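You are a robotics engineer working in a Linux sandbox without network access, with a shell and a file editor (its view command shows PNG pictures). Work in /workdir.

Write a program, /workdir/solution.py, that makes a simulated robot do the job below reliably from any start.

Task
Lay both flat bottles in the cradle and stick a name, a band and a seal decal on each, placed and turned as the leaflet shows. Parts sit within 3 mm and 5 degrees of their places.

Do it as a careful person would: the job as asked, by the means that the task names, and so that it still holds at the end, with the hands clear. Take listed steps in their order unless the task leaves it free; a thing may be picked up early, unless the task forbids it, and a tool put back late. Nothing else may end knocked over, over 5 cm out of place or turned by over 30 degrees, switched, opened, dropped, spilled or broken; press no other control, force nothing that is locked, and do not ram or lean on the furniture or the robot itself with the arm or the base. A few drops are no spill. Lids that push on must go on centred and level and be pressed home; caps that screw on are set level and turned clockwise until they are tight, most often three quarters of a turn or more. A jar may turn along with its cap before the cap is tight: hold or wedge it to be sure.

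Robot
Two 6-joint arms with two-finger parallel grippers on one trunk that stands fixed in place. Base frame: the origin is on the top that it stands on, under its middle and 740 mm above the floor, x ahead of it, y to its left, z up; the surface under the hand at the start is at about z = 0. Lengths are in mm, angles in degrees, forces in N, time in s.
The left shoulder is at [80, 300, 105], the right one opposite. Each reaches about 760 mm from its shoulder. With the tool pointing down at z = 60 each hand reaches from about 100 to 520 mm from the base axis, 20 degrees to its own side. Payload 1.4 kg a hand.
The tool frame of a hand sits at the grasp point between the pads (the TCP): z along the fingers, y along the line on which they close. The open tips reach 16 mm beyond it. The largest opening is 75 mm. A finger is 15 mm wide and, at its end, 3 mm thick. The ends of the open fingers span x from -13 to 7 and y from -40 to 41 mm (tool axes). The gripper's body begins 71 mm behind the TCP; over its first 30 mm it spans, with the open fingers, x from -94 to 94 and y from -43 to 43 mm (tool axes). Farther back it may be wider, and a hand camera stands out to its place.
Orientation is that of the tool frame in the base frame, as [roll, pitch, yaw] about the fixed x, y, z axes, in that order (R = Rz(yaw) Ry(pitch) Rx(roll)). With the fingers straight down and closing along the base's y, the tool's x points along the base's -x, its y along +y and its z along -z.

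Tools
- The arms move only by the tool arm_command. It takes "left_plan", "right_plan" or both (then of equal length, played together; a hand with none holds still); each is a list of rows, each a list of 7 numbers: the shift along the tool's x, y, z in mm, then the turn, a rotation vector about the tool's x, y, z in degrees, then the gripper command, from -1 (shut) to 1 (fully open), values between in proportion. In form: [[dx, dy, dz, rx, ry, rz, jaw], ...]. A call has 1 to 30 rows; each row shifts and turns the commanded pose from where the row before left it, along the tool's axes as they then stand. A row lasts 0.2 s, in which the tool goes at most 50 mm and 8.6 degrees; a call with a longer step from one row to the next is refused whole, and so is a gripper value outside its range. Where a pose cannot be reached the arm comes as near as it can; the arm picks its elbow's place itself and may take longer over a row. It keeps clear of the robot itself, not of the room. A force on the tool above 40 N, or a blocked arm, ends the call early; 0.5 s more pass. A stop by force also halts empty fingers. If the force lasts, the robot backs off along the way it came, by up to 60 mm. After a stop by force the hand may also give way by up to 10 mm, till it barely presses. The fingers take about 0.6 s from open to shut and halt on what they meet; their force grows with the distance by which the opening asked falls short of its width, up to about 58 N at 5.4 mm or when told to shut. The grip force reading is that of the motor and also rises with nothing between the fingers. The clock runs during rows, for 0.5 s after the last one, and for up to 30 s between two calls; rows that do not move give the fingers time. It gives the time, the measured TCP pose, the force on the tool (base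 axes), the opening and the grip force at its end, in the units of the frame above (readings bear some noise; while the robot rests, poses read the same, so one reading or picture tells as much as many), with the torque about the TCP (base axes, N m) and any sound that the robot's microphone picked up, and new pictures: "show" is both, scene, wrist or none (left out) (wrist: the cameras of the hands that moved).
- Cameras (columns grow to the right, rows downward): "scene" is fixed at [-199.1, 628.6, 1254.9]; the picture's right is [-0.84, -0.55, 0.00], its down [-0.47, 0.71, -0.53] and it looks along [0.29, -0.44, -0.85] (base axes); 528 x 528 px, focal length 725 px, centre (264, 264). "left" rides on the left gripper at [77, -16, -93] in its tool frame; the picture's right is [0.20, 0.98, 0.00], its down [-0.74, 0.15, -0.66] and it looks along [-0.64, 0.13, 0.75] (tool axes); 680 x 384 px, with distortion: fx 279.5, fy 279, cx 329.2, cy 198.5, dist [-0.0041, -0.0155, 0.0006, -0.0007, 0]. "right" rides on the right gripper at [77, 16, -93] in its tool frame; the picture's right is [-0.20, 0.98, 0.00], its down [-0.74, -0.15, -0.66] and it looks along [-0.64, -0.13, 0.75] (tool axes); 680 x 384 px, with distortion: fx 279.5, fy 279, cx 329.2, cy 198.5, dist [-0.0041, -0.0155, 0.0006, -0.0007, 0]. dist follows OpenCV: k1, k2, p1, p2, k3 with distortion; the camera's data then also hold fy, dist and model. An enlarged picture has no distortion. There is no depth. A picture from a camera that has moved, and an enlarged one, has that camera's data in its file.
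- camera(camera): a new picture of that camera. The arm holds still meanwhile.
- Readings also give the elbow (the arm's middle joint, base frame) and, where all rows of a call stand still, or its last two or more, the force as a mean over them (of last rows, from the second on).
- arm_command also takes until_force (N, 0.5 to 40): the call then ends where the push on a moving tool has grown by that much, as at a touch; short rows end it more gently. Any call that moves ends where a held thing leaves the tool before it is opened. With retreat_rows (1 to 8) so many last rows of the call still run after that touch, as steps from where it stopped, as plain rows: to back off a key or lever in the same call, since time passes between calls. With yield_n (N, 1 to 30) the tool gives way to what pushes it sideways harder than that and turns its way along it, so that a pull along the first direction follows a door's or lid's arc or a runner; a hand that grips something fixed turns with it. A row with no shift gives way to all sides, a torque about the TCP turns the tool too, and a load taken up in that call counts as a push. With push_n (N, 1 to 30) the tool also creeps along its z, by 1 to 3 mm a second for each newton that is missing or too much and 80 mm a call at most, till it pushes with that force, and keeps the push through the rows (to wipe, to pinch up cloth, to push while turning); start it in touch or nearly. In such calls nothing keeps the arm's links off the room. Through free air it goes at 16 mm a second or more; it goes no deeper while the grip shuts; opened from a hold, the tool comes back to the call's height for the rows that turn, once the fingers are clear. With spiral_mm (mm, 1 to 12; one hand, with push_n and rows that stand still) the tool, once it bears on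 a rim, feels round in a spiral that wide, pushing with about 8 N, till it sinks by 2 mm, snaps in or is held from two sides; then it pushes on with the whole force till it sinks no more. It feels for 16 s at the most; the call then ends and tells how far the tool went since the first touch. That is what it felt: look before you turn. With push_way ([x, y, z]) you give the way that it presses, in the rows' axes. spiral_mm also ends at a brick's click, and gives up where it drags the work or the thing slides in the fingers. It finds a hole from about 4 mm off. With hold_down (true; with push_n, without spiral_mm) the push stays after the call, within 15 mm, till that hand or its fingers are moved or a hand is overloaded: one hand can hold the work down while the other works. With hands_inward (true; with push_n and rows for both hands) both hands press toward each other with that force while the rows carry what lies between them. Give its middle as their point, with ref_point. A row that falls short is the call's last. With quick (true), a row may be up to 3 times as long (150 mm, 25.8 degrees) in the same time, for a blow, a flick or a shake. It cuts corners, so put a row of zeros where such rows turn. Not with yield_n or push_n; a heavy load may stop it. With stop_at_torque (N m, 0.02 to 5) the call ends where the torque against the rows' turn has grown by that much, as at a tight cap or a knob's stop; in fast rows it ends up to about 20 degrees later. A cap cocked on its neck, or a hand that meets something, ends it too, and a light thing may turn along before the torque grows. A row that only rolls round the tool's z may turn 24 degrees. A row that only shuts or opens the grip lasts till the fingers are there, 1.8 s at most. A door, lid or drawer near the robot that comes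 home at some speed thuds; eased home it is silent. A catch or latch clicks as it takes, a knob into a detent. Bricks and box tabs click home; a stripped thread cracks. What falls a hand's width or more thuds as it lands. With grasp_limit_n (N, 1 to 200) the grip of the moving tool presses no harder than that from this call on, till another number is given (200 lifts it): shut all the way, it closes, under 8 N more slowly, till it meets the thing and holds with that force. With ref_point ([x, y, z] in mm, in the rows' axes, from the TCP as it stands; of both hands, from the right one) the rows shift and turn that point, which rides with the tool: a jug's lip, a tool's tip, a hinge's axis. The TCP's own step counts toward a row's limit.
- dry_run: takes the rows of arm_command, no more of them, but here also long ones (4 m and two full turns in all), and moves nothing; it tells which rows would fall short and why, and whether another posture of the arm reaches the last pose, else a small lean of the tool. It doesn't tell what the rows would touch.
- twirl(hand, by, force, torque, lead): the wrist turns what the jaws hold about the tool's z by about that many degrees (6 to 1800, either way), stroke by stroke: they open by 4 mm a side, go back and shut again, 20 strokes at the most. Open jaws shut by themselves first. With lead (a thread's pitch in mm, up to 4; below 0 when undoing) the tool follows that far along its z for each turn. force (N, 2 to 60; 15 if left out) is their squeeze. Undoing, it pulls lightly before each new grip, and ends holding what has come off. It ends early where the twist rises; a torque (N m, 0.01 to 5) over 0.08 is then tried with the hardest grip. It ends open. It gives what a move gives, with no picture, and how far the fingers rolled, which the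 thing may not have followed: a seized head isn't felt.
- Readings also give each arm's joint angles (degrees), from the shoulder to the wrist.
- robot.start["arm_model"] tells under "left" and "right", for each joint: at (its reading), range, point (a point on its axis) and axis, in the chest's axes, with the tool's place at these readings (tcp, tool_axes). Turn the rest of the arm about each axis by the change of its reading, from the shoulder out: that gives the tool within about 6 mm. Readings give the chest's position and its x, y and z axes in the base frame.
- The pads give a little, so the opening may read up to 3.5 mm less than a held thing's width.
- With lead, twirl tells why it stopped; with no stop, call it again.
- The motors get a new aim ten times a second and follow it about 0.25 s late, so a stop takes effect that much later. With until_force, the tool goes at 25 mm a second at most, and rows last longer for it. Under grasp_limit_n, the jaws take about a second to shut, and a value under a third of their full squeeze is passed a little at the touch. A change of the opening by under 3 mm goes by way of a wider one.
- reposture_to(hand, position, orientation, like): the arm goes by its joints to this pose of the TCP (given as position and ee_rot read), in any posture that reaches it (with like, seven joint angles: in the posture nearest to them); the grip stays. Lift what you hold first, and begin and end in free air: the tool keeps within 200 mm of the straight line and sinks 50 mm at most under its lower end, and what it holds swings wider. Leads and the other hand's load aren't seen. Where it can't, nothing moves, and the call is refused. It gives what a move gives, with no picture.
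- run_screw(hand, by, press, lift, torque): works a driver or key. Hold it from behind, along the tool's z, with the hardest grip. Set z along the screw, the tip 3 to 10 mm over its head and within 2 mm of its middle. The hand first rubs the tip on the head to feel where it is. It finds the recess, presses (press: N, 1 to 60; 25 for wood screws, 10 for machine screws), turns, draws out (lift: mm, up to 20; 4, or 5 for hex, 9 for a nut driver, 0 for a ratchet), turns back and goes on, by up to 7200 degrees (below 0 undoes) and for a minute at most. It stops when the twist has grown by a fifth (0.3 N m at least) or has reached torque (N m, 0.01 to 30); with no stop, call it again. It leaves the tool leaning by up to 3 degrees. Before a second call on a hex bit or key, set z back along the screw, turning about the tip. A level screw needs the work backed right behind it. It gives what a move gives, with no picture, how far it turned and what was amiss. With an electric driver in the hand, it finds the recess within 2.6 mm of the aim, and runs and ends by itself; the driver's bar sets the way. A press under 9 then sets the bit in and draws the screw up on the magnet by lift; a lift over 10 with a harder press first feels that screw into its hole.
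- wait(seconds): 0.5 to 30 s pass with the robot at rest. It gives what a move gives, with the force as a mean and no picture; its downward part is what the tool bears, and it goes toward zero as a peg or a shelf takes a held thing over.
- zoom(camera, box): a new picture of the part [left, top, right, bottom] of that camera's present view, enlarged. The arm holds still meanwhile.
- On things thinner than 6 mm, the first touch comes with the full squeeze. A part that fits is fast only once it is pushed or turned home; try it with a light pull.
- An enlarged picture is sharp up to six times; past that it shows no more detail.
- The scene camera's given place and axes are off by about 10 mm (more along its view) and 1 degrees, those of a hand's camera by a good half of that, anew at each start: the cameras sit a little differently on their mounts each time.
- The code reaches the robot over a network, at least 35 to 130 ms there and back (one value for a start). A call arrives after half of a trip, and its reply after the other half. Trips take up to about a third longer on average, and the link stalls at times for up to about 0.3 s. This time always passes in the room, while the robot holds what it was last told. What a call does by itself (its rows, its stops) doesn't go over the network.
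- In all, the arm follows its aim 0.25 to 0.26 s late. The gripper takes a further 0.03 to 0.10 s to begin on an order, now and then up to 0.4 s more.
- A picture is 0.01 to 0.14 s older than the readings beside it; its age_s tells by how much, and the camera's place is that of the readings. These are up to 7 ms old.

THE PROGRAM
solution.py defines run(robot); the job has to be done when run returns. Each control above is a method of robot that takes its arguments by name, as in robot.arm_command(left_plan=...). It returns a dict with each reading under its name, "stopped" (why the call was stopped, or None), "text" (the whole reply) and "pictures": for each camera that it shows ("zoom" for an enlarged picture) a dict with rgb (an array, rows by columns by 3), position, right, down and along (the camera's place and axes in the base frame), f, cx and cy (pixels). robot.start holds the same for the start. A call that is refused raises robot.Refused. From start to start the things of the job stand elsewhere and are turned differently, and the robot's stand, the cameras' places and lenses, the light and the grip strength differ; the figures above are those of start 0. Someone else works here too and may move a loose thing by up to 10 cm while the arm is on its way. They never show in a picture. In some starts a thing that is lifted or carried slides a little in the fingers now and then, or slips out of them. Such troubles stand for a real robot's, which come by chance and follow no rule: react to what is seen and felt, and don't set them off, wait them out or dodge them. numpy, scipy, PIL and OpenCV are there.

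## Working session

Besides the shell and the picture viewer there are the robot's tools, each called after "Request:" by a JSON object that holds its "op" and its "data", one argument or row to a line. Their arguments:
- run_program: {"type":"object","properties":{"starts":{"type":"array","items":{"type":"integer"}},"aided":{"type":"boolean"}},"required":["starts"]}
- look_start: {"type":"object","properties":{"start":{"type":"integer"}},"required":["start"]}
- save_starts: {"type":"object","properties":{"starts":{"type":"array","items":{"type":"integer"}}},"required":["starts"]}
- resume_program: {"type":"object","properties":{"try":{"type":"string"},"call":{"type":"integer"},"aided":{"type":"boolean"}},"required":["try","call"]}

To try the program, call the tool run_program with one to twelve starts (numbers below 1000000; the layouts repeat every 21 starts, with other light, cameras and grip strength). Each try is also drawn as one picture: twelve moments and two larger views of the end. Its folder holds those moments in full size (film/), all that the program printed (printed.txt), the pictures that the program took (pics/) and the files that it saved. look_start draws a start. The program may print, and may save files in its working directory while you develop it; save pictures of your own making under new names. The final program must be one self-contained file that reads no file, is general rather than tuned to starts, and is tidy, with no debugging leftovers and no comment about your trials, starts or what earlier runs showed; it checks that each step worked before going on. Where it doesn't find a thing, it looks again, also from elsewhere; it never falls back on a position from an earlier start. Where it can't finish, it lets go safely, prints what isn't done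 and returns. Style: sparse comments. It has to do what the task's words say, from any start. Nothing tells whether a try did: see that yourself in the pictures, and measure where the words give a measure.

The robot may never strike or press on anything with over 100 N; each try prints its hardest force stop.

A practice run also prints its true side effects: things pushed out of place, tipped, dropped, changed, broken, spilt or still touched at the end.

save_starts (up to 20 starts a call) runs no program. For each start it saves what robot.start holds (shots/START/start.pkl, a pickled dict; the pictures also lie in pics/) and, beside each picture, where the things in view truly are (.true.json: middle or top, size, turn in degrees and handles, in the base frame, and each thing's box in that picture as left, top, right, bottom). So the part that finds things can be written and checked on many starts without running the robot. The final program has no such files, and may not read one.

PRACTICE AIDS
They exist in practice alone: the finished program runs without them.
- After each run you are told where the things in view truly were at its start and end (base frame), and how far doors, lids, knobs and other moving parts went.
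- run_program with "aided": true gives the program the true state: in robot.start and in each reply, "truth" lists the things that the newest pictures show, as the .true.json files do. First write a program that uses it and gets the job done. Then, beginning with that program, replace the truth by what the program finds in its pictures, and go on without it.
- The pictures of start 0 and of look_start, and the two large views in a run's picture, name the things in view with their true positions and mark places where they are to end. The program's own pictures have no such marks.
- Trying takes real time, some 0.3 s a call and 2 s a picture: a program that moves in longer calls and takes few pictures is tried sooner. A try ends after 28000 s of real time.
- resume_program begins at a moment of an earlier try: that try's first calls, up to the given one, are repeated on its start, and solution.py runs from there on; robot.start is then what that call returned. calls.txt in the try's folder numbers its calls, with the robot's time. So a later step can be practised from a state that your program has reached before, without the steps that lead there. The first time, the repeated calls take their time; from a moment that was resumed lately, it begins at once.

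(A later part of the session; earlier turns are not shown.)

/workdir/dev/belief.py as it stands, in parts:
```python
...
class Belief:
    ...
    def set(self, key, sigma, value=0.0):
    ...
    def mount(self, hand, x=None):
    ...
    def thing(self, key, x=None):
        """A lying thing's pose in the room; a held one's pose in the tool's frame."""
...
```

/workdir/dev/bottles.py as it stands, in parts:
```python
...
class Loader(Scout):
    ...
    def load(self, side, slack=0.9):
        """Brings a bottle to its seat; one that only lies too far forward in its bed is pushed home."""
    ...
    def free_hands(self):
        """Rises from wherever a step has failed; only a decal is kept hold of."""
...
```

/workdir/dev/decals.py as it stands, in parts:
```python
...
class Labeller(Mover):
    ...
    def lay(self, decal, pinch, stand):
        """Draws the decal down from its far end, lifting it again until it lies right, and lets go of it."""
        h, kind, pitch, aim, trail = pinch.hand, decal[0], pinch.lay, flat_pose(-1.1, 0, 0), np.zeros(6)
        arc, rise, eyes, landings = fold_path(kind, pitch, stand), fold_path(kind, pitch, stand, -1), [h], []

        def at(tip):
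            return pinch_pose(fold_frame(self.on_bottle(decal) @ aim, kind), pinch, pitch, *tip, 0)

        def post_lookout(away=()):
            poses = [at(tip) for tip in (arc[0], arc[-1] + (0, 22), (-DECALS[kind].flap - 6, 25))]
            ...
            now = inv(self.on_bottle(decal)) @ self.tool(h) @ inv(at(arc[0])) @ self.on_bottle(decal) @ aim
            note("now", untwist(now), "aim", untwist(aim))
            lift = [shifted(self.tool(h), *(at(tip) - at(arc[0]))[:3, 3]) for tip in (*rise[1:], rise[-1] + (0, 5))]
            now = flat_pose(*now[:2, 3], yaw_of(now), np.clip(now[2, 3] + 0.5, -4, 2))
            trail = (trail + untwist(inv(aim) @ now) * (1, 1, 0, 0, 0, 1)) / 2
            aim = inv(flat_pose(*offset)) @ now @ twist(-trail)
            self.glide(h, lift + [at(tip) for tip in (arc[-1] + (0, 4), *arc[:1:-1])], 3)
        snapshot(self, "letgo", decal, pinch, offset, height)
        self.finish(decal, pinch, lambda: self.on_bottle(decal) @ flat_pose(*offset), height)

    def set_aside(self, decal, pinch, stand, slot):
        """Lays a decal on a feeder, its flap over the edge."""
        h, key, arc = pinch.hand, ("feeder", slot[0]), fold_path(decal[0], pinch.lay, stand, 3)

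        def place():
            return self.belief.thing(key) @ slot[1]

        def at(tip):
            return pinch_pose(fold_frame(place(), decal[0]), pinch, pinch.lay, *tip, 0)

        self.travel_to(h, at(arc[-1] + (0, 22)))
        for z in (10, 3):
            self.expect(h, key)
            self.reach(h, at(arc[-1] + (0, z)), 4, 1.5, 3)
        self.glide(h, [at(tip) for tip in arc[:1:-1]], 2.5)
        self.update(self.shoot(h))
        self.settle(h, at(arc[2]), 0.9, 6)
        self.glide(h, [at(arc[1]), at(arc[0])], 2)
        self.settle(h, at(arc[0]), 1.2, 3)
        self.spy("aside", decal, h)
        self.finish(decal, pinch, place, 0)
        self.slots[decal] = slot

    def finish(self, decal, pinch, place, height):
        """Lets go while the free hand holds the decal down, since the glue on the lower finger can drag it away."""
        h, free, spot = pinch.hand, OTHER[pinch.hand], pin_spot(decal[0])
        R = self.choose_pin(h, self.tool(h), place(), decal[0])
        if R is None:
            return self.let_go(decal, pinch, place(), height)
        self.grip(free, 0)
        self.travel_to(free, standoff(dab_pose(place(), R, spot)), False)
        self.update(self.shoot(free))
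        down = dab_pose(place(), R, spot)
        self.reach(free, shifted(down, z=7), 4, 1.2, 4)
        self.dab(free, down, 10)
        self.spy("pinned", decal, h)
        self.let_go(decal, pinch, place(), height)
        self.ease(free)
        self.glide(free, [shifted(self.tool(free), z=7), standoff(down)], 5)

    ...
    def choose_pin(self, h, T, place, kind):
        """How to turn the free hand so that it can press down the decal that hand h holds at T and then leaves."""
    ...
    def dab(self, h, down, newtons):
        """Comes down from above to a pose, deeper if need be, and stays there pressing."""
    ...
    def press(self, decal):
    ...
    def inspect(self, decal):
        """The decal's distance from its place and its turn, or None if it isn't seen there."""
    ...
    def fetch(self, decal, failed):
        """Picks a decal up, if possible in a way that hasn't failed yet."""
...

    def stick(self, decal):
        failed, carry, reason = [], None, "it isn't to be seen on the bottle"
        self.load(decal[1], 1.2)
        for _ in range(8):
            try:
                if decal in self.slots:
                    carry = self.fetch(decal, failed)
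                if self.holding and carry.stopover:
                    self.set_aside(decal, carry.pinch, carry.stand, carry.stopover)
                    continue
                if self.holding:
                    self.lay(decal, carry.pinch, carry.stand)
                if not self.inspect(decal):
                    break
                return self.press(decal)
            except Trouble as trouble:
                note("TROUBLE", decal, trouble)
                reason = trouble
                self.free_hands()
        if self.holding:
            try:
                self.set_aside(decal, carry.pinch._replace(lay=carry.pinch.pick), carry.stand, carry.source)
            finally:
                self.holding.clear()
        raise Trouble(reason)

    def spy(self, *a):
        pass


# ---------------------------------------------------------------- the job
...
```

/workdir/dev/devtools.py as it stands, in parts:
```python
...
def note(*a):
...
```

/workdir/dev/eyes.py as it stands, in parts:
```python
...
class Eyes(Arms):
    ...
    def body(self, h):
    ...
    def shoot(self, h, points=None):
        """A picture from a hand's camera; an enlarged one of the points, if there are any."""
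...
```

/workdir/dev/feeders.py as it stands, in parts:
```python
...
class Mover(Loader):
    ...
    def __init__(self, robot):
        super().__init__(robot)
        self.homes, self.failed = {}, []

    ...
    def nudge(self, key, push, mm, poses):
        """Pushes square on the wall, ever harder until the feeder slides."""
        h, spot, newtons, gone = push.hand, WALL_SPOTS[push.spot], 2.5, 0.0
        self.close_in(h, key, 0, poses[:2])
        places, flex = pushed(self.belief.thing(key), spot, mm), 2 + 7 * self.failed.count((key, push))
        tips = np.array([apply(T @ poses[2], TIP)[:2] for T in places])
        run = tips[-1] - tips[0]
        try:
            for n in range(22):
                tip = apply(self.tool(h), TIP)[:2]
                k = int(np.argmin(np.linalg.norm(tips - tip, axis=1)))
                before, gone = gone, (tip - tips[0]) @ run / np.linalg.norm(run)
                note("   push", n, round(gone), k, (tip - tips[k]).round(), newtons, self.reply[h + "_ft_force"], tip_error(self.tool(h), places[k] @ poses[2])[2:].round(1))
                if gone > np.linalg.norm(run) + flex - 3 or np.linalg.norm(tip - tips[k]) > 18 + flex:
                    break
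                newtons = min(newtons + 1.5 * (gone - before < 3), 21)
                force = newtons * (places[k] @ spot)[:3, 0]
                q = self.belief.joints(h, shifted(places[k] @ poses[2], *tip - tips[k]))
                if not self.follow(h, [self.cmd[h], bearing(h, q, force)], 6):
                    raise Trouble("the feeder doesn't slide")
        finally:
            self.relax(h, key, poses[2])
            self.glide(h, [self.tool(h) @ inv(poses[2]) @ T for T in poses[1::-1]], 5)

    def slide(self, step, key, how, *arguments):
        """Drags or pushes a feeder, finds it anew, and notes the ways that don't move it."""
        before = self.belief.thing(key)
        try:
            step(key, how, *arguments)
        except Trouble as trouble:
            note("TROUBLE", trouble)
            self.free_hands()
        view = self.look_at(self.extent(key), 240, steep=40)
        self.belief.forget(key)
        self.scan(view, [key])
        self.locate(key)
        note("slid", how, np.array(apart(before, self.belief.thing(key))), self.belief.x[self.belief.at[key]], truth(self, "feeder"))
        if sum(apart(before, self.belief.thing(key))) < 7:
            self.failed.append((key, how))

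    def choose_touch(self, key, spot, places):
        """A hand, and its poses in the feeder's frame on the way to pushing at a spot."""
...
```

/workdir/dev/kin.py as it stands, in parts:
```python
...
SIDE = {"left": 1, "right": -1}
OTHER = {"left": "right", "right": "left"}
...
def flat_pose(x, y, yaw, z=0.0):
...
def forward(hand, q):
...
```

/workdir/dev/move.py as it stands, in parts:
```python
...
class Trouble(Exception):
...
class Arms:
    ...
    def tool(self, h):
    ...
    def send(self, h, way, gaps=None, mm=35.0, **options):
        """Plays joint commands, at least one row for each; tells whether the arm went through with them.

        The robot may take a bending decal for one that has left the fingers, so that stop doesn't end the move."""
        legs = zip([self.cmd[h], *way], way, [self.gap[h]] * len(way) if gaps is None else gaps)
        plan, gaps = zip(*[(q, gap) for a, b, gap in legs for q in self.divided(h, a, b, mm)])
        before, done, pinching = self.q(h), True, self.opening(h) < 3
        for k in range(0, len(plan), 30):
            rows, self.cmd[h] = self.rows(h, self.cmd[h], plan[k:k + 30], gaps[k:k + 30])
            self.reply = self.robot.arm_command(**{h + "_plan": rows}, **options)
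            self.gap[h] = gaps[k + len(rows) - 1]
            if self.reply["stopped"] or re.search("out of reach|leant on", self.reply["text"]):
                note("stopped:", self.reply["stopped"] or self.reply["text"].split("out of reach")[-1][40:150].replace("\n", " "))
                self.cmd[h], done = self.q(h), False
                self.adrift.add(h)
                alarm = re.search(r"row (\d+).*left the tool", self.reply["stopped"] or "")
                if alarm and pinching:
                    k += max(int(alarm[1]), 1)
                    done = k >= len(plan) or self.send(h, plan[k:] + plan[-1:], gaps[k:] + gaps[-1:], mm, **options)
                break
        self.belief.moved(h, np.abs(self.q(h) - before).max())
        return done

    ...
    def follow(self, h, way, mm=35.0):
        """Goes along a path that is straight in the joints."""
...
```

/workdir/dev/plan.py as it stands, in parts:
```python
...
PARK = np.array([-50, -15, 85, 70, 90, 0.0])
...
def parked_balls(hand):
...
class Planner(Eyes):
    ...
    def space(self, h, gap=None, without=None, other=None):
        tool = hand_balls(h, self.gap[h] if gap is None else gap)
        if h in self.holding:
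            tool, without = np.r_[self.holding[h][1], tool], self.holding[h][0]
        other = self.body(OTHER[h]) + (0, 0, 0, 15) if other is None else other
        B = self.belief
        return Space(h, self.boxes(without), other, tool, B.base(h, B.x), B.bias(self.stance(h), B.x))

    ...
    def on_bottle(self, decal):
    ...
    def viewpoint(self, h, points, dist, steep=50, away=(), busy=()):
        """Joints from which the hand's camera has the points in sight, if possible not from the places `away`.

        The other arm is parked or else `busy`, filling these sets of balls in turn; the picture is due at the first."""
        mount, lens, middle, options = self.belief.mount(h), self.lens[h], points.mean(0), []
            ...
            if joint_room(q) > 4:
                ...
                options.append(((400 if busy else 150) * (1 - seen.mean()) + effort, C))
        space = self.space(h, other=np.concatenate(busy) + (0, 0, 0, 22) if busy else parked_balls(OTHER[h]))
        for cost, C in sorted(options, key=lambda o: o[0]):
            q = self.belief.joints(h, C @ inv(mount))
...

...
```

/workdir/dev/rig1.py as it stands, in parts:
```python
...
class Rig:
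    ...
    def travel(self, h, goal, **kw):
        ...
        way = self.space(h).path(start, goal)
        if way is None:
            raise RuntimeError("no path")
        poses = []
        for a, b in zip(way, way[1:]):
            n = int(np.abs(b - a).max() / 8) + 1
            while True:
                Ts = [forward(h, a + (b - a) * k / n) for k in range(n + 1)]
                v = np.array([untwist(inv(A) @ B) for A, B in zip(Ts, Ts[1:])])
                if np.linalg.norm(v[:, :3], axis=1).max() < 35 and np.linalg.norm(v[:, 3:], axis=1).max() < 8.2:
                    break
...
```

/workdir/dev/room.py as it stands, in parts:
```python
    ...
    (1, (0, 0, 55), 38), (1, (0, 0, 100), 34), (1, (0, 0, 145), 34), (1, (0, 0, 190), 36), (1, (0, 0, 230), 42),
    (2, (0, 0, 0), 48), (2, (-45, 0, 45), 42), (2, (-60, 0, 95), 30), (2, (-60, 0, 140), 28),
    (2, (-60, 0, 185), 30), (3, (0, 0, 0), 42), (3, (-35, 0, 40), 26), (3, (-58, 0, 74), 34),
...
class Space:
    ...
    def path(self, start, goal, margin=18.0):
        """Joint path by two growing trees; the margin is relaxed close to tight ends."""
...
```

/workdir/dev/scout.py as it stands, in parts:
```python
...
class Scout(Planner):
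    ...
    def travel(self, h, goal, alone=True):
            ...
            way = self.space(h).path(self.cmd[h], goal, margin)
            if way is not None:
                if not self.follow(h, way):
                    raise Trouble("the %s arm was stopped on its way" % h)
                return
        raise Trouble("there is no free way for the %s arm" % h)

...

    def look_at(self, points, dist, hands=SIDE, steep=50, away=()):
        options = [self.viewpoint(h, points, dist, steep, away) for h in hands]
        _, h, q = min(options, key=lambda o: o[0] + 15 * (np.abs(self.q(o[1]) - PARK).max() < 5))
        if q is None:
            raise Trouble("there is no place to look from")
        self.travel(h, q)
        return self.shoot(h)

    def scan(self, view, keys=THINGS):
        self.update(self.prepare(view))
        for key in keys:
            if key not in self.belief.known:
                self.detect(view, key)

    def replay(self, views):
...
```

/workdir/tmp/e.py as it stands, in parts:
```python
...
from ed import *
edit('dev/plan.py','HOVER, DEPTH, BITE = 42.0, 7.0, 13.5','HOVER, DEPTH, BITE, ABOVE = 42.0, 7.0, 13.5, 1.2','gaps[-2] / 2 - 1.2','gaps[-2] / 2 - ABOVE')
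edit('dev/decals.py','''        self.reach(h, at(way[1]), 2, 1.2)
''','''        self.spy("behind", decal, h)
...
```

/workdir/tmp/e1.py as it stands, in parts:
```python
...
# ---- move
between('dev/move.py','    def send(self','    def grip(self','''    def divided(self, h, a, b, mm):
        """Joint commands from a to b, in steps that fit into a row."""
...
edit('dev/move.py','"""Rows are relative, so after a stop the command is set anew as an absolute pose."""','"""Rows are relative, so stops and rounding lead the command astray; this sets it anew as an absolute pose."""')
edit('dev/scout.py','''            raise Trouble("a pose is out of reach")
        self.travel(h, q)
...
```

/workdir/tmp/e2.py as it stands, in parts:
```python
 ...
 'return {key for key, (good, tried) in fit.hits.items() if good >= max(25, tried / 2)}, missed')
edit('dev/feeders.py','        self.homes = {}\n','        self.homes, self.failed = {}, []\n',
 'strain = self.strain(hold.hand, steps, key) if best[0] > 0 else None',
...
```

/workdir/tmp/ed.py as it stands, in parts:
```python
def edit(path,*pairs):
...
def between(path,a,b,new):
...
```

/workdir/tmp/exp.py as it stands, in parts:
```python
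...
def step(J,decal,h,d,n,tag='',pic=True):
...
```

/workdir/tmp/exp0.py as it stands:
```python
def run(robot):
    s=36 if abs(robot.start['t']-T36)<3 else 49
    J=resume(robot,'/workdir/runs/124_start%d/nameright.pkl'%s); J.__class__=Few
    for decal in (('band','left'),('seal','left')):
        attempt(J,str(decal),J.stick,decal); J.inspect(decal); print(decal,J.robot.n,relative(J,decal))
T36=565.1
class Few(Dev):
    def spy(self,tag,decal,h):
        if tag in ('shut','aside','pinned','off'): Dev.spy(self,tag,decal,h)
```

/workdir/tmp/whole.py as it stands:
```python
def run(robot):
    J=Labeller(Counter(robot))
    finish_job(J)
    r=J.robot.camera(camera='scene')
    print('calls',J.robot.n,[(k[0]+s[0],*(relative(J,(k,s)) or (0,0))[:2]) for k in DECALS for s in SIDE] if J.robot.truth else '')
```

View /workdir/tmp/a.png

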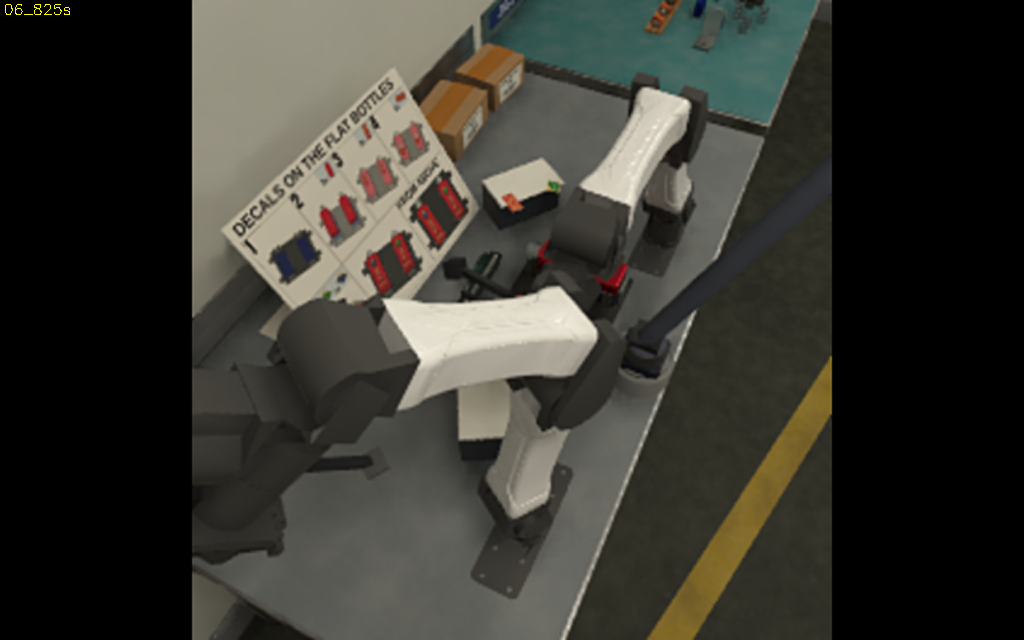

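```bash
cd /workdir; python - <<'E'
import sys; sys.path.insert(0,'tmp')
from ed import *
edit('dev/room.py','(2, (0, 0, 0), 48), (2, (-45, 0, 45), 42)','(2, (0, 0, 0), 60), (2, (-45, 0, 45), 58)')
edit('dev/plan.py','self.body(OTHER[h]) + (0, 0, 0, 15) if other','self.body(OTHER[h]) + (0, 0, 0, 22) if other',
'''        space = self.space(h, other=np.concatenate(busy) + (0, 0, 0, 22) if busy else parked_balls(OTHER[h]))
''','''        space = self.space(h, other=np.concatenate(busy or [parked_balls(OTHER[h])]) + (0, 0, 0, 25))
''')
edit('dev/scout.py','''            if way is not None:
                if not self.follow(h, way):
                    raise Trouble("the %s arm was stopped on its way" % h)
                return
''','''            if way is None:
                continue
            if self.follow(h, way):
                return
            legs = np.linalg.norm(np.diff(way, axis=0), axis=1)
            apart = np.linalg.norm(np.array(way) - self.q(h), axis=1)
            self.follow(h, [self.cmd[h], *way[np.argmin(apart[:-1] + apart[1:] - legs)::-1]])
            raise Trouble("the %s arm was stopped on its way" % h)
'''.replace('apart','far'))
between('dev/scout.py','''    def look_at(''','''    def scan(''','''    def look_at(self, points, dist, hands=SIDE, steep=50, away=()):
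        for _ in range(4):
            options = [self.viewpoint(h, points, dist, steep, away) for h in hands]
            _, h, q = min(options, key=lambda o: o[0] + 15 * (np.abs(self.q(o[1]) - PARK).max() < 5))
            if q is not None:
                try:
                    self.travel(h, q)
                    return self.shoot(h)
                except Trouble as trouble:
                    note("TROUBLE look", trouble)
                    away = [*away, (forward(h, q) @ self.belief.mount(h))[:3, 3]]
        raise Trouble("there is no place to look from")

''')
edit('dev/feeders.py','self.homes, self.failed = {}, []','self.homes, self.failed, self.feeble = {}, [], []',
'2 + 7 * self.failed.count((key, push))','2 + 7 * self.feeble.count((key, push))',
'''        before = self.belief.thing(key)
        try:
            step(key, how, *arguments)
''','''        before, tried = self.belief.thing(key), []
        try:
            step(key, how, *arguments)
            tried.append((key, how))
''','''            self.failed.append((key, how))
''','''            self.failed.append((key, how))
            self.feeble += tried
''')
f='dev/decals.py'
edit(f,'''        self.finish(decal, pinch, lambda: self.on_bottle(decal) @ flat_pose(*offset), height)
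''','''        return lambda: self.on_bottle(decal) @ flat_pose(*offset), height
''','''lifting it again until it lies right, and lets go of it."""''','''lifting it again until it lies right. Gives its place and height."""''',
'''        self.finish(decal, pinch, place, 0)
        self.slots[decal] = slot
''','''        self.finish(decal, pinch, place, 0, pinned)
        self.slots[decal] = slot
''','def set_aside(self, decal, pinch, stand, slot):','def set_aside(self, decal, pinch, stand, slot, pinned):',
'def finish(self, decal, pinch, place, height):','def finish(self, decal, pinch, place, height, pinned):',
'''        R = self.choose_pin(h, self.tool(h), place(), decal[0])
''','''        R = self.choose_pin(h, self.tool(h), place(), decal[0]) if pinned else None
''','''        self.dab(free, down, 10)
''','''        if not self.dab(free, down, 10):
            raise Trouble("the decal couldn't be held down")
''')
between(f,'''    def stick(self''','''    def spy(''','''    def stick(self, decal):
        failed, carry, reason = [], None, "it isn't to be seen on the bottle"
        self.load(decal[1], 1.2)
        for left in range(9, -1, -1):
            try:
                if decal in self.slots:
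                    carry = self.fetch(decal, failed)
                if self.holding and carry.stopover:
                    self.set_aside(decal, carry.pinch, carry.stand, carry.stopover, left > 4)
                    continue
                if self.holding:
                    self.finish(decal, carry.pinch, *self.lay(decal, carry.pinch, carry.stand), left > 1)
                if not self.inspect(decal):
                    break
                return self.press(decal)
            except Trouble as trouble:
                note("TROUBLE", decal, trouble)
                reason = trouble
                self.free_hands()
                if self.holding and not carry.stopover:
                    lay = np.clip(carry.pinch.lay + self.rng.choice((-5, 5)), 40, 90)
                    carry = carry._replace(pinch=carry.pinch._replace(lay=lay))
        if self.holding:
            try:
                self.set_aside(decal, carry.pinch._replace(lay=carry.pinch.pick), carry.stand, carry.source, False)
            finally:
                self.holding.clear()
        raise Trouble(reason)

''')
edit('dev/move.py','''self.reply["text"].split("out of reach")[-1][40:150].replace("\\n", " "))''','''"text")''')
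E
cp tmp/whole.py tmp/exp0.py; sh go.sh; python - <<'E'
used=set(map(int,"0 1 2 3 4 5 6 7 8 9 10 11 12 13 14 15 17 18 19 21 22 24 26 30 31 32 33 34 35 36 37 38 39 40 42 43 44 46 47 48 49 52 54 55 56 58 61 63 64 66 67 70 71 72 74 75 78 80 81 87 89 90 91 92 95 96 97 100 103".split()))
print([(s,s%21) for s in range(105,150)])
E
```

```text
[(105, 0), (106, 1), (107, 2), (108, 3), (109, 4), (110, 5), (111, 6), (112, 7), (113, 8), (114, 9), (115, 10), (116, 11), (117, 12), (118, 13), (119, 14), (120, 15), (121, 16), (122, 17), (123, 18), (124, 19), (125, 20), (126, 0), (127, 1), (128, 2), (129, 3), (130, 4), (131, 5), (132, 6), (133, 7), (134, 8), (135, 9), (136, 10), (137, 11), (138, 12), (139, 13), (140, 14), (141, 15), (142, 16), (143, 17), (144, 18), (145, 19), (146, 20), (147, 0), (148, 1), (149, 2)]
```

Request:
{"op": "run_program", "data": {
  "starts": [106,108,112,113,114,115,116,120,121,123,111,117],
  "aided": true
}}

```text
start 106: the program ran to its end; ended at 1314 s after 736 calls; force stops 0; side effects: none; picture: runs/135_start106/film.png
truly, at the start (base frame, mm): flat red bottle middle [241.0, 342.0, 17.0], turned -62.0 degrees; band decal middle [232.0, 172.0, 75.0], turned 37.0 degrees; name decal middle [261.0, 143.0, 75.0], turned -53.0 degrees; blue seal decal middle [283.0, 103.0, 75.0], turned 37.0 degrees; flat red bottle middle [241.0, -416.0, 17.0], turned -57.0 degrees; band decal middle [291.0, -192.0, 75.0], turned -14.0 degrees; name decal middle [287.0, -233.0, 75.0], turned -104.0 degrees; green seal decal middle [270.0, -275.0, 75.0], turned -14.0 degrees; decal feeder middle [318.0, -244.0, 38.0], turned -104.0 degrees; decal feeder middle [289.0, 160.0, 38.0], turned -53.0 degrees; name decal carton middle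 [560.0, -340.0, 35.0], turned -87.0 degrees; leaflet middle [496.0, 77.0, 133.0], turned -97.0 degrees; seal decal carton middle [550.0, -515.0, 35.0], turned -95.0 degrees; decal squeegee middle [315.0, -10.0, 30.0], turned -90.0 degrees
truly, at the end (base frame, mm): flat red bottle middle [167.0, 59.0, 43.0], turned -90.0 degrees; band decal middle [100.0, 60.0, 60.0], turned -90.0 degrees; name decal middle [147.0, 59.0, 60.0], turned -90.0 degrees; blue seal decal middle [197.0, 59.0, 60.0], turned -91.0 degrees; flat red bottle middle [170.0, -77.0, 43.0], turned -90.0 degrees; band decal middle [102.0, -76.0, 60.0], turned -90.0 degrees; name decal middle [148.0, -78.0, 60.0], turned -90.0 degrees; green seal decal middle [199.0, -76.0, 60.0], turned -90.0 degrees; decal feeder middle [317.0, -244.0, 38.0], turned -105.0 degrees; seal decal carton middle [550.0, -515.0, 35.0], turned -95.0 degrees; decal feeder middle [289.0, 160.0, 38.0], turned -53.0 degrees; name decal carton middle [560.0, -340.0, 35.0], turned -87.0 degrees
Both bottles lie in the cradle with their three decals.
calls 736 [('nl', [1.0, 0.0], 0), ('nr', [-1.0, -1.0], 0), ('bl', [-1.0, 0.0], 0), ('br', [-1.0, -1.0], 0), ('sl', [0.0, 0.0], -1), ('sr', [-1.0, -1.0], 0)]

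start 108: the program ran to its end; ended at 1671 s after 930 calls; force stops 0; side effects: none; picture: runs/135_start108/film.png
truly, at the start (base frame, mm): flat red bottle middle [280.0, 294.0, 17.0], turned -98.0 degrees; band decal middle [129.0, 201.0, 75.0], turned 9.0 degrees; name decal middle [142.0, 161.0, 75.0], turned -81.0 degrees; blue seal decal middle [143.0, 116.0, 75.0], turned 9.0 degrees; flat red bottle middle [299.0, -386.0, 17.0], turned -103.0 degrees; band decal middle [274.0, -153.0, 75.0], turned -24.0 degrees; name decal middle [263.0, -193.0, 75.0], turned -114.0 degrees; green seal decal middle [239.0, -231.0, 75.0], turned -24.0 degrees; decal feeder middle [291.0, -209.0, 38.0], turned -114.0 degrees; name decal carton middle [560.0, -390.0, 35.0], turned -87.0 degrees; decal feeder middle [174.0, 163.0, 38.0], turned -81.0 degrees; decal squeegee middle [315.0, -60.0, 30.0], turned -90.0 degrees; leaflet middle [502.0, -46.0, 133.0], turned -86.0 degrees; seal decal carton middle [550.0, -565.0, 35.0], turned -95.0 degrees
truly, at the end (base frame, mm): flat red bottle middle [168.0, 9.0, 43.0], turned -90.0 degrees; band decal middle [102.0, 9.0, 60.0], turned -90.0 degrees; name decal middle [148.0, 8.0, 60.0], turned -90.0 degrees; blue seal decal middle [199.0, 9.0, 60.0], turned -90.0 degrees; flat red bottle middle [168.0, -128.0, 43.0], turned -90.0 degrees; band decal middle [99.0, -128.0, 60.0], turned -91.0 degrees; name decal middle [147.0, -127.0, 60.0], turned -90.0 degrees; green seal decal middle [198.0, -128.0, 60.0], turned -91.0 degrees; decal feeder middle [291.0, -207.0, 38.0], turned -114.0 degrees; seal decal carton middle [550.0, -565.0, 35.0], turned -95.0 degrees; name decal carton middle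 [560.0, -390.0, 35.0], turned -87.0 degrees; decal feeder middle [186.0, 176.0, 38.0], turned -92.0 degrees
206 TROUBLE the feeder doesn't slide
660 TROUBLE ('seal', 'left') the decal stayed on the feeder
851 TROUBLE the feeder doesn't slide
Both bottles lie in the cradle with their three decals.
calls 930 [('nl', [1.0, -1.0], 0), ('nr', [0.0, 1.0], 0), ('bl', [0.0, 1.0], 0), ('br', [0.0, -2.0], -1), ('sl', [0.0, 1.0], 0), ('sr', [0.0, 0.0], -1)]

start 112: the program ran to its end; ended at 1518 s after 831 calls; force stops 0; side effects: none; picture: runs/135_start112/film.png
truly, at the start (base frame, mm): flat red bottle middle [345.0, 309.0, 17.0], turned -59.0 degrees; band decal middle [83.0, 162.0, 75.0], turned 35.0 degrees; name decal middle [112.0, 132.0, 75.0], turned -55.0 degrees; blue seal decal middle [133.0, 92.0, 75.0], turned 35.0 degrees; flat red bottle middle [247.0, -464.0, 17.0], turned -61.0 degrees; band decal middle [207.0, -276.0, 75.0], turned 37.0 degrees; name decal middle [237.0, -305.0, 75.0], turned -53.0 degrees; green seal decal middle [259.0, -344.0, 75.0], turned 37.0 degrees; decal feeder middle [264.0, -287.0, 38.0], turned -53.0 degrees; name decal carton middle [560.0, -390.0, 35.0], turned -87.0 degrees; decal squeegee middle [315.0, -60.0, 30.0], turned -90.0 degrees; decal feeder middle [140.0, 148.0, 38.0], turned -55.0 degrees; leaflet middle [485.0, -1.0, 133.0], turned -97.0 degrees; seal decal carton middle [550.0, -565.0, 35.0], turned -95.0 degrees
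truly, at the end (base frame, mm): flat red bottle middle [168.0, 9.0, 43.0], turned -90.0 degrees; band decal middle [101.0, 9.0, 60.0], turned -90.0 degrees; name decal middle [146.0, 9.0, 60.0], turned -90.0 degrees; blue seal decal middle [197.0, 9.0, 60.0], turned -91.0 degrees; flat red bottle middle [168.0, -128.0, 43.0], turned -90.0 degrees; band decal middle [100.0, -128.0, 60.0], turned -91.0 degrees; name decal middle [147.0, -128.0, 60.0], turned -91.0 degrees; green seal decal middle [199.0, -128.0, 60.0], turned -90.0 degrees; decal feeder middle [264.0, -284.0, 38.0], turned -53.0 degrees; seal decal carton middle [550.0, -565.0, 35.0], turned -95.0 degrees; name decal carton middle [560.0, -390.0, 35.0], turned -87.0 degrees; decal feeder middle [140.0, 148.0, 38.0], turned -55.0 degrees
Both bottles lie in the cradle with their three decals.
calls 831 [('nl', [-1.0, 0.0], 0), ('nr', [0.0, 0.0], -1), ('bl', [0.0, 0.0], 0), ('br', [0.0, -1.0], -1), ('sl', [0.0, -1.0], -1), ('sr', [0.0, 1.0], 0)]

start 113: the program ran to its end; ended at 1782 s after 1032 calls; force stops 0; side effects: none; picture: runs/135_start113/film.png
truly, at the start (base frame, mm): flat red bottle middle [241.0, 347.0, 17.0], turned -65.0 degrees; band decal middle [231.0, 229.0, 75.0], turned 11.0 degrees; name decal middle [244.0, 190.0, 75.0], turned -79.0 degrees; blue seal decal middle [246.0, 145.0, 75.0], turned 11.0 degrees; flat red bottle middle [356.0, -270.0, 17.0], turned -64.0 degrees; band decal middle [117.0, -165.0, 75.0], turned 1.0 degrees; name decal middle [123.0, -206.0, 75.0], turned -89.0 degrees; decal feeder middle [277.0, 193.0, 38.0], turned -79.0 degrees; name decal carton middle [560.0, -290.0, 35.0], turned -87.0 degrees; seal decal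 carton middle [550.0, -465.0, 35.0], turned -95.0 degrees; decal feeder middle [156.0, -208.0, 38.0], turned -89.0 degrees; decal squeegee middle [315.0, 40.0, 30.0], turned -90.0 degrees; leaflet middle [448.0, 37.0, 133.0], turned -89.0 degrees
truly, at the end (base frame, mm): flat red bottle middle [169.0, 109.0, 43.0], turned -90.0 degrees; band decal middle [101.0, 109.0, 60.0], turned -91.0 degrees; name decal middle [148.0, 109.0, 60.0], turned -90.0 degrees; blue seal decal middle [200.0, 108.0, 60.0], turned -92.0 degrees; flat red bottle middle [169.0, -28.0, 43.0], turned -90.0 degrees; band decal middle [102.0, -27.0, 60.0], turned -90.0 degrees; name decal middle [149.0, -27.0, 60.0], turned -91.0 degrees; green seal decal middle [199.0, -29.0, 60.0], turned -90.0 degrees; decal feeder middle [180.0, -214.0, 38.0], turned -82.0 degrees; decal feeder middle [277.0, 191.0, 38.0], turned -80.0 degrees; seal decal carton middle [550.0, -465.0, 35.0], turned -95.0 degrees; heel stop middle [165.0, -855.0, 39.0], turned -94.0 degrees; orange roller middle [295.0, -868.0, 20.0], turned 0.0 degrees
100 TROUBLE the bottle couldn't be lifted
100 TROUBLE the bottle couldn't be lifted
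122 TROUBLE the bottle isn't where it was
122 TROUBLE the bottle isn't where it was
264 TROUBLE the feeder doesn't slide
290 TROUBLE the feeder doesn't slide
313 TROUBLE the feeder doesn't slide
337 TROUBLE the feeder doesn't slide
979 TROUBLE the feeder doesn't slide
Both bottles lie in the cradle with their three decals.
calls 1032 [('nl', [0.0, 0.0], 0), ('nr', [1.0, 1.0], -1), ('bl', [0.0, -1.0], -1), ('br', [-1.0, 0.0], 0), ('sl', [1.0, 1.0], -2), ('sr', [1.0, 0.0], 0)]

start 114: the program ran to its end; ended at 1826 s after 975 calls; force stops 0; side effects: none; picture: runs/135_start114/film.png
truly, at the start (base frame, mm): flat red bottle middle [248.0, 301.0, 17.0], turned -88.0 degrees; band decal middle [121.0, 226.0, 75.0], turned -2.0 degrees; name decal middle [125.0, 185.0, 75.0], turned -92.0 degrees; blue seal decal middle [118.0, 140.0, 75.0], turned -2.0 degrees; flat red bottle middle [318.0, -441.0, 17.0], turned -92.0 degrees; band decal middle [278.0, -254.0, 75.0], turned -17.0 degrees; name decal middle [272.0, -295.0, 75.0], turned -107.0 degrees; green seal decal middle [253.0, -336.0, 75.0], turned -17.0 degrees; decal feeder middle [302.0, -307.0, 38.0], turned -107.0 degrees; name decal carton middle [560.0, -390.0, 35.0], turned -87.0 degrees; decal squeegee middle [315.0, -60.0, 30.0], turned -90.0 degrees; decal feeder middle [158.0, 181.0, 38.0], turned -92.0 degrees; leaflet middle [530.0, -30.0, 133.0], turned -88.0 degrees; seal decal carton middle [550.0, -565.0, 35.0], turned -95.0 degrees
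truly, at the end (base frame, mm): flat red bottle middle [168.0, 9.0, 43.0], turned -90.0 degrees; band decal middle [101.0, 8.0, 60.0], turned -90.0 degrees; name decal middle [147.0, 9.0, 60.0], turned -90.0 degrees; blue seal decal middle [198.0, 8.0, 60.0], turned -90.0 degrees; flat red bottle middle [168.0, -127.0, 43.0], turned -90.0 degrees; band decal middle [100.0, -127.0, 60.0], turned -91.0 degrees; name decal middle [146.0, -128.0, 60.0], turned -90.0 degrees; green seal decal middle [199.0, -126.0, 60.0], turned -90.0 degrees; decal feeder middle [302.0, -310.0, 38.0], turned -107.0 degrees; seal decal carton middle [550.0, -565.0, 35.0], turned -95.0 degrees; decal feeder middle [187.0, 172.0, 38.0], turned -107.0 degrees; name decal carton middle [560.0, -390.0, 35.0], turned -87.0 degrees
914 TROUBLE the feeder doesn't slide
Both bottles lie in the cradle with their three decals.
calls 975 [('nl', [0.0, 0.0], 0), ('nr', [-1.0, -1.0], 0), ('bl', [1.0, 0.0], 0), ('br', [0.0, -1.0], -1), ('sl', [1.0, 0.0], 0), ('sr', [-1.0, 1.0], 0)]

start 115: the program ran to its end; ended at 1412 s after 811 calls; force stops 0; side effects: none; picture: runs/135_start115/film.png
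truly, at the start (base frame, mm): flat red bottle middle [255.0, 325.0, 17.0], turned -91.0 degrees; band decal middle [210.0, 227.0, 75.0], turned -18.0 degrees; name decal middle [203.0, 186.0, 75.0], turned -108.0 degrees; blue seal decal middle [183.0, 145.0, 75.0], turned -18.0 degrees; flat red bottle middle [272.0, -406.0, 17.0], turned -106.0 degrees; band decal middle [260.0, -179.0, 75.0], turned -7.0 degrees; name decal middle [261.0, -220.0, 75.0], turned -97.0 degrees; green seal decal middle [250.0, -264.0, 75.0], turned -7.0 degrees; decal feeder middle [293.0, -227.0, 38.0], turned -97.0 degrees; name decal carton middle [560.0, -390.0, 35.0], turned -87.0 degrees; decal feeder middle [233.0, 173.0, 38.0], turned -108.0 degrees; leaflet middle [492.0, -56.0, 133.0], turned -87.0 degrees; decal squeegee middle [315.0, -60.0, 30.0], turned -90.0 degrees; seal decal carton middle [550.0, -565.0, 35.0], turned -95.0 degrees
truly, at the end (base frame, mm): flat red bottle middle [170.0, 9.0, 43.0], turned -90.0 degrees; band decal middle [102.0, 8.0, 60.0], turned -90.0 degrees; name decal middle [150.0, 8.0, 60.0], turned -90.0 degrees; blue seal decal middle [200.0, 9.0, 60.0], turned -90.0 degrees; flat red bottle middle [170.0, -127.0, 43.0], turned -90.0 degrees; band decal middle [103.0, -128.0, 60.0], turned -90.0 degrees; name decal middle [149.0, -127.0, 60.0], turned -90.0 degrees; green seal decal middle [199.0, -128.0, 60.0], turned -90.0 degrees; decal feeder middle [293.0, -232.0, 38.0], turned -96.0 degrees; decal feeder middle [230.0, 179.0, 38.0], turned -109.0 degrees; seal decal carton middle [550.0, -565.0, 35.0], turned -95.0 degrees; name decal carton middle [560.0, -390.0, 35.0], turned -87.0 degrees
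Both bottles lie in the cradle with their three decals.
calls 811 [('nl', [1.0, -1.0], 0), ('nr', [0.0, 0.0], 0), ('bl', [1.0, -1.0], 0), ('br', [1.0, 0.0], 0), ('sl', [0.0, 0.0], 0), ('sr', [1.0, -1.0], 0)]

start 116: the program ran to its end; ended at 1696 s after 935 calls; force stops 0; side effects: none; picture: runs/135_start116/film.png
truly, at the start (base frame, mm): flat red bottle middle [135.0, 467.0, 17.0], turned -93.0 degrees; band decal middle [240.0, 317.0, 75.0], turned 17.0 degrees; name decal middle [257.0, 280.0, 75.0], turned -73.0 degrees; blue seal decal middle [265.0, 235.0, 75.0], turned 17.0 degrees; flat red bottle middle [297.0, -353.0, 17.0], turned -57.0 degrees; band decal middle [163.0, -134.0, 75.0], turned -9.0 degrees; name decal middle [163.0, -175.0, 75.0], turned -99.0 degrees; green seal decal middle [149.0, -219.0, 75.0], turned -9.0 degrees; decal feeder middle [289.0, 286.0, 38.0], turned -73.0 degrees; name decal carton middle [560.0, -290.0, 35.0], turned -87.0 degrees; decal feeder middle [194.0, -183.0, 38.0], turned -99.0 degrees; seal decal carton middle [550.0, -465.0, 35.0], turned -95.0 degrees; decal squeegee middle [315.0, 40.0, 30.0], turned -90.0 degrees; leaflet middle [488.0, 77.0, 133.0], turned -86.0 degrees
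truly, at the end (base frame, mm): flat red bottle middle [167.0, 108.0, 43.0], turned -90.0 degrees; band decal middle [100.0, 109.0, 60.0], turned -91.0 degrees; name decal middle [146.0, 108.0, 60.0], turned -90.0 degrees; blue seal decal middle [199.0, 108.0, 60.0], turned -90.0 degrees; flat red bottle middle [167.0, -28.0, 43.0], turned -90.0 degrees; band decal middle [100.0, -28.0, 60.0], turned -90.0 degrees; name decal middle [147.0, -27.0, 60.0], turned -91.0 degrees; green seal decal middle [197.0, -28.0, 60.0], turned -90.0 degrees; decal feeder middle [290.0, 288.0, 38.0], turned -72.0 degrees; seal decal carton middle [550.0, -465.0, 35.0], turned -95.0 degrees; decal feeder middle [203.0, -185.0, 38.0], turned -91.0 degrees; orange roller middle [295.0, -868.0, 20.0], turned 0.0 degrees
242 TROUBLE the feeder doesn't slide
264 TROUBLE the feeder doesn't slide
285 TROUBLE the feeder doesn't slide
309 TROUBLE the feeder doesn't slide
904 TROUBLE the feeder doesn't slide
Both bottles lie in the cradle with their three decals.
calls 935 [('nl', [0.0, 0.0], 0), ('nr', [1.0, 1.0], -1), ('bl', [-1.0, 0.0], -1), ('br', [0.0, 0.0], 0), ('sl', [0.0, 2.0], 0), ('sr', [0.0, 0.0], 0)]

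start 120: the program ran to its end; ended at 1869 s after 955 calls; force stops 0; side effects: none; picture: runs/135_start120/film.png
truly, at the start (base frame, mm): flat red bottle middle [211.0, 353.0, 17.0], turned -115.0 degrees; band decal middle [122.0, 204.0, 75.0], turned 30.0 degrees; name decal middle [147.0, 171.0, 75.0], turned -60.0 degrees; blue seal decal middle [164.0, 129.0, 75.0], turned 30.0 degrees; flat red bottle middle [288.0, -381.0, 17.0], turned -120.0 degrees; band decal middle [292.0, -177.0, 75.0], turned -5.0 degrees; name decal middle [294.0, -218.0, 75.0], turned -95.0 degrees; green seal decal middle [284.0, -262.0, 75.0], turned -5.0 degrees; decal feeder middle [326.0, -224.0, 38.0], turned -95.0 degrees; name decal carton middle [560.0, -390.0, 35.0], turned -87.0 degrees; decal feeder middle [177.0, 184.0, 38.0], turned -60.0 degrees; decal squeegee middle [315.0, -60.0, 30.0], turned -90.0 degrees; leaflet middle [496.0, -4.0, 133.0], turned -91.0 degrees; seal decal carton middle [550.0, -565.0, 35.0], turned -95.0 degrees
truly, at the end (base frame, mm): flat red bottle middle [167.0, 8.0, 43.0], turned -90.0 degrees; band decal middle [310.0, -219.0, 75.0], turned -5.0 degrees; name decal middle [147.0, 8.0, 60.0], turned -90.0 degrees; blue seal decal middle [199.0, -4.0, 60.0], turned -85.0 degrees; flat red bottle middle [168.0, -127.0, 43.0], turned -90.0 degrees; band decal middle [102.0, -126.0, 60.0], turned -90.0 degrees; name decal middle [147.0, -128.0, 60.0], turned -90.0 degrees; green seal decal middle [197.0, -127.0, 60.0], turned -90.0 degrees; decal feeder middle [324.0, -221.0, 38.0], turned -94.0 degrees; seal decal carton middle [550.0, -565.0, 35.0], turned -95.0 degrees; name decal carton middle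 [560.0, -390.0, 35.0], turned -87.0 degrees; decal feeder middle [177.0, 184.0, 38.0], turned -60.0 degrees
443 TROUBLE ('band', 'left') the decal couldn't be held down
512 TROUBLE ('band', 'left') the decal stayed on the feeder
542 TROUBLE ('band', 'left') the decal stayed on the feeder
552 TROUBLE ('band', 'left') no hand can carry it there
557 TROUBLE ('band', 'left') no hand can carry it there
562 TROUBLE ('band', 'left') no hand can carry it there
567 TROUBLE ('band', 'left') no hand can carry it there
572 TROUBLE ('band', 'left') no hand can carry it there
577 TROUBLE ('band', 'left') no hand can carry it there
Trouble with the left band: no hand can carry it there
Trouble with the left seal: it isn't to be seen on the bottle
Not done: the left band isn't in its place; the left seal isn't in its place.
calls 955 [('nl', [1.0, 0.0], 0), ('nr', [0.0, -1.0], 0), ('bl', 0, 0), ('br', [-1.0, 1.0], 0), ('sl', [12.0, 2.0], 5), ('sr', [0.0, -1.0], 0)]

start 121: the program ran to its end; ended at 1359 s after 746 calls; force stops 0; side effects: none; picture: runs/135_start121/film.png
truly, at the start (base frame, mm): flat red bottle middle [250.0, 444.0, 17.0], turned -100.0 degrees; band decal middle [232.0, 341.0, 75.0], turned -17.0 degrees; name decal middle [226.0, 301.0, 75.0], turned -107.0 degrees; blue seal decal middle [207.0, 259.0, 75.0], turned -17.0 degrees; flat red bottle middle [329.0, -350.0, 17.0], turned -102.0 degrees; band decal middle [223.0, -137.0, 75.0], turned -36.0 degrees; name decal middle [203.0, -173.0, 75.0], turned -126.0 degrees; green seal decal middle [172.0, -206.0, 75.0], turned -36.0 degrees; decal feeder middle [256.0, 288.0, 38.0], turned -107.0 degrees; name decal carton middle [560.0, -290.0, 35.0], turned -87.0 degrees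; decal feeder middle [228.0, -195.0, 38.0], turned -126.0 degrees; seal decal carton middle [550.0, -465.0, 35.0], turned -95.0 degrees; leaflet middle [481.0, 42.0, 133.0], turned -93.0 degrees; decal squeegee middle [315.0, 40.0, 30.0], turned -90.0 degrees
truly, at the end (base frame, mm): flat red bottle middle [168.0, 109.0, 43.0], turned -90.0 degrees; band decal middle [100.0, 108.0, 60.0], turned -91.0 degrees; name decal middle [146.0, 109.0, 60.0], turned -91.0 degrees; blue seal decal middle [199.0, 109.0, 60.0], turned -91.0 degrees; flat red bottle middle [167.0, -27.0, 43.0], turned -90.0 degrees; band decal middle [100.0, -28.0, 60.0], turned -90.0 degrees; name decal middle [147.0, -27.0, 60.0], turned -90.0 degrees; green seal decal middle [197.0, -28.0, 60.0], turned -90.0 degrees; decal feeder middle [253.0, 291.0, 38.0], turned -107.0 degrees; seal decal carton middle [550.0, -465.0, 35.0], turned -95.0 degrees; decal feeder middle [228.0, -195.0, 38.0], turned -127.0 degrees; orange roller middle [295.0, -868.0, 20.0], turned 0.0 degrees; heel stop middle [165.0, -855.0, 39.0], turned -94.0 degrees
Both bottles lie in the cradle with their three decals.
calls 746 [('nl', [-1.0, 0.0], -1), ('nr', [1.0, 0.0], 0), ('bl', [1.0, -1.0], -1), ('br', [1.0, 0.0], 0), ('sl', [0.0, 1.0], -1), ('sr', [1.0, 0.0], 0)]

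start 123: the program ran to its end; ended at 1445 s after 812 calls; force stops 0; side effects: none; picture: runs/135_start123/film.png
truly, at the start (base frame, mm): flat red bottle middle [279.0, 387.0, 17.0], turned -47.0 degrees; band decal middle [234.0, 226.0, 75.0], turned 11.0 degrees; name decal middle [248.0, 187.0, 75.0], turned -79.0 degrees; blue seal decal middle [251.0, 141.0, 75.0], turned 11.0 degrees; flat red bottle middle [243.0, -385.0, 17.0], turned -72.0 degrees; band decal middle [208.0, -181.0, 75.0], turned 22.0 degrees; green seal decal middle [240.0, -261.0, 75.0], turned 22.0 degrees; leaflet middle [496.0, 167.0, 133.0], turned -95.0 degrees; decal feeder middle [281.0, 190.0, 38.0], turned -79.0 degrees; decal feeder middle [260.0, -208.0, 38.0], turned -68.0 degrees; name decal carton middle [560.0, -290.0, 35.0], turned -87.0 degrees; seal decal carton middle [550.0, -465.0, 35.0], turned -95.0 degrees; decal squeegee middle [315.0, 40.0, 30.0], turned -90.0 degrees
truly, at the end (base frame, mm): flat red bottle middle [168.0, 108.0, 43.0], turned -90.0 degrees; band decal middle [102.0, 107.0, 60.0], turned -91.0 degrees; name decal middle [147.0, 106.0, 60.0], turned -90.0 degrees; blue seal decal middle [199.0, 108.0, 60.0], turned -91.0 degrees; flat red bottle middle [167.0, -28.0, 43.0], turned -90.0 degrees; band decal middle [100.0, -27.0, 60.0], turned -91.0 degrees; name decal middle [147.0, -28.0, 60.0], turned -91.0 degrees; green seal decal middle [198.0, -27.0, 60.0], turned -91.0 degrees; decal feeder middle [259.0, -205.0, 38.0], turned -68.0 degrees; seal decal carton middle [550.0, -465.0, 35.0], turned -95.0 degrees; decal feeder middle [285.0, 190.0, 38.0], turned -79.0 degrees; orange roller middle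 [295.0, -868.0, 20.0], turned 0.0 degrees; heel stop middle [165.0, -855.0, 39.0], turned -94.0 degrees
Both bottles lie in the cradle with their three decals.
calls 812 [('nl', [0.0, -2.0], 0), ('nr', [1.0, 0.0], -1), ('bl', [1.0, 1.0], -1), ('br', [-1.0, 0.0], -1), ('sl', [0.0, 1.0], -1), ('sr', [-1.0, 1.0], -1)]

start 111: the program ran to its end; ended at 116 s after 47 calls; force stops 0; side effects: none; picture: runs/135_start111/film.png
truly, at the start (base frame, mm): flat red bottle middle [137.0, 461.0, 17.0], turned -76.0 degrees; band decal middle [273.0, 319.0, 75.0], turned -16.0 degrees; name decal middle [267.0, 278.0, 75.0], turned -106.0 degrees; blue seal decal middle [249.0, 236.0, 75.0], turned -16.0 degrees; flat red bottle middle [302.0, -356.0, 17.0], turned -75.0 degrees; band decal middle [211.0, -155.0, 75.0], turned 5.0 degrees; name decal middle [221.0, -196.0, 75.0], turned -85.0 degrees; green seal decal middle [219.0, -241.0, 75.0], turned 5.0 degrees; decal feeder middle [297.0, 266.0, 38.0], turned -106.0 degrees; name decal carton middle [560.0, -290.0, 35.0], turned -87.0 degrees; leaflet middle [504.0, 72.0, 133.0], turned -85.0 degrees; decal feeder middle [253.0, -196.0, 38.0], turned -85.0 degrees; decal squeegee middle [315.0, 40.0, 30.0], turned -90.0 degrees; seal decal carton middle [550.0, -465.0, 35.0], turned -95.0 degrees
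truly, at the end (base frame, mm): flat red bottle middle [137.0, 461.0, 17.0], turned -76.0 degrees; band decal middle [273.0, 319.0, 75.0], turned -16.0 degrees; name decal middle [267.0, 278.0, 75.0], turned -106.0 degrees; blue seal decal middle [249.0, 236.0, 75.0], turned -16.0 degrees; flat red bottle middle [302.0, -356.0, 17.0], turned -75.0 degrees; band decal middle [211.0, -155.0, 75.0], turned 5.0 degrees; name decal middle [221.0, -196.0, 75.0], turned -85.0 degrees; green seal decal middle [219.0, -241.0, 75.0], turned 5.0 degrees; decal feeder middle [297.0, 266.0, 38.0], turned -106.0 degrees; seal decal carton middle [550.0, -465.0, 35.0], turned -95.0 degrees; decal feeder middle [253.0, -196.0, 38.0], turned -85.0 degrees; orange roller middle [295.0, -868.0, 20.0], turned 0.0 degrees; heel stop middle [165.0, -855.0, 39.0], turned -94.0 degrees
Not done: no bottle is laid or labelled, since the left bottle can't be found.
EXC KeyError(('bottle', 'left')) [('run0', 2637), ('relative', 2563), ('on_bottle', 1314), ('thing', 699)]

start 117: the program ran to its end; ended at 1252 s after 729 calls; force stops 0; side effects: none; picture: runs/135_start117/film.png
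truly, at the start (base frame, mm): flat red bottle middle [271.0, 341.0, 17.0], turned -68.0 degrees; band decal middle [255.0, 206.0, 75.0], turned 18.0 degrees; name decal middle [273.0, 169.0, 75.0], turned -72.0 degrees; blue seal decal middle [282.0, 124.0, 75.0], turned 18.0 degrees; flat red bottle middle [115.0, -485.0, 17.0], turned -79.0 degrees; band decal middle [268.0, -185.0, 75.0], turned 9.0 degrees; name decal middle [281.0, -224.0, 75.0], turned -81.0 degrees; green seal decal middle [282.0, -270.0, 75.0], turned 9.0 degrees; decal feeder middle [313.0, -222.0, 38.0], turned -81.0 degrees; decal feeder middle [305.0, 176.0, 38.0], turned -72.0 degrees; name decal carton middle [560.0, -390.0, 35.0], turned -87.0 degrees; decal squeegee middle [315.0, -60.0, 30.0], turned -90.0 degrees; leaflet middle [530.0, -24.0, 133.0], turned -89.0 degrees; seal decal carton middle [550.0, -565.0, 35.0], turned -95.0 degrees
truly, at the end (base frame, mm): flat red bottle middle [168.0, 9.0, 43.0], turned -90.0 degrees; band decal middle [101.0, 8.0, 60.0], turned -90.0 degrees; name decal middle [146.0, 11.0, 60.0], turned -91.0 degrees; blue seal decal middle [198.0, 9.0, 60.0], turned -90.0 degrees; flat red bottle middle [168.0, -127.0, 43.0], turned -90.0 degrees; band decal middle [100.0, -126.0, 60.0], turned -90.0 degrees; name decal middle [147.0, -128.0, 60.0], turned -90.0 degrees; green seal decal middle [199.0, -128.0, 60.0], turned -90.0 degrees; decal feeder middle [319.0, -219.0, 38.0], turned -81.0 degrees; seal decal carton middle [550.0, -565.0, 35.0], turned -95.0 degrees; name decal carton middle [560.0, -390.0, 35.0], turned -87.0 degrees; decal feeder middle [305.0, 176.0, 38.0], turned -72.0 degrees
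Both bottles lie in the cradle with their three decals.
calls 729 [('nl', [-1.0, 2.0], -1), ('nr', [0.0, -1.0], 0), ('bl', [1.0, 0.0], 0), ('br', [-1.0, -1.0], 0), ('sl', [0.0, 0.0], 0), ('sr', [1.0, 1.0], 0)]
```

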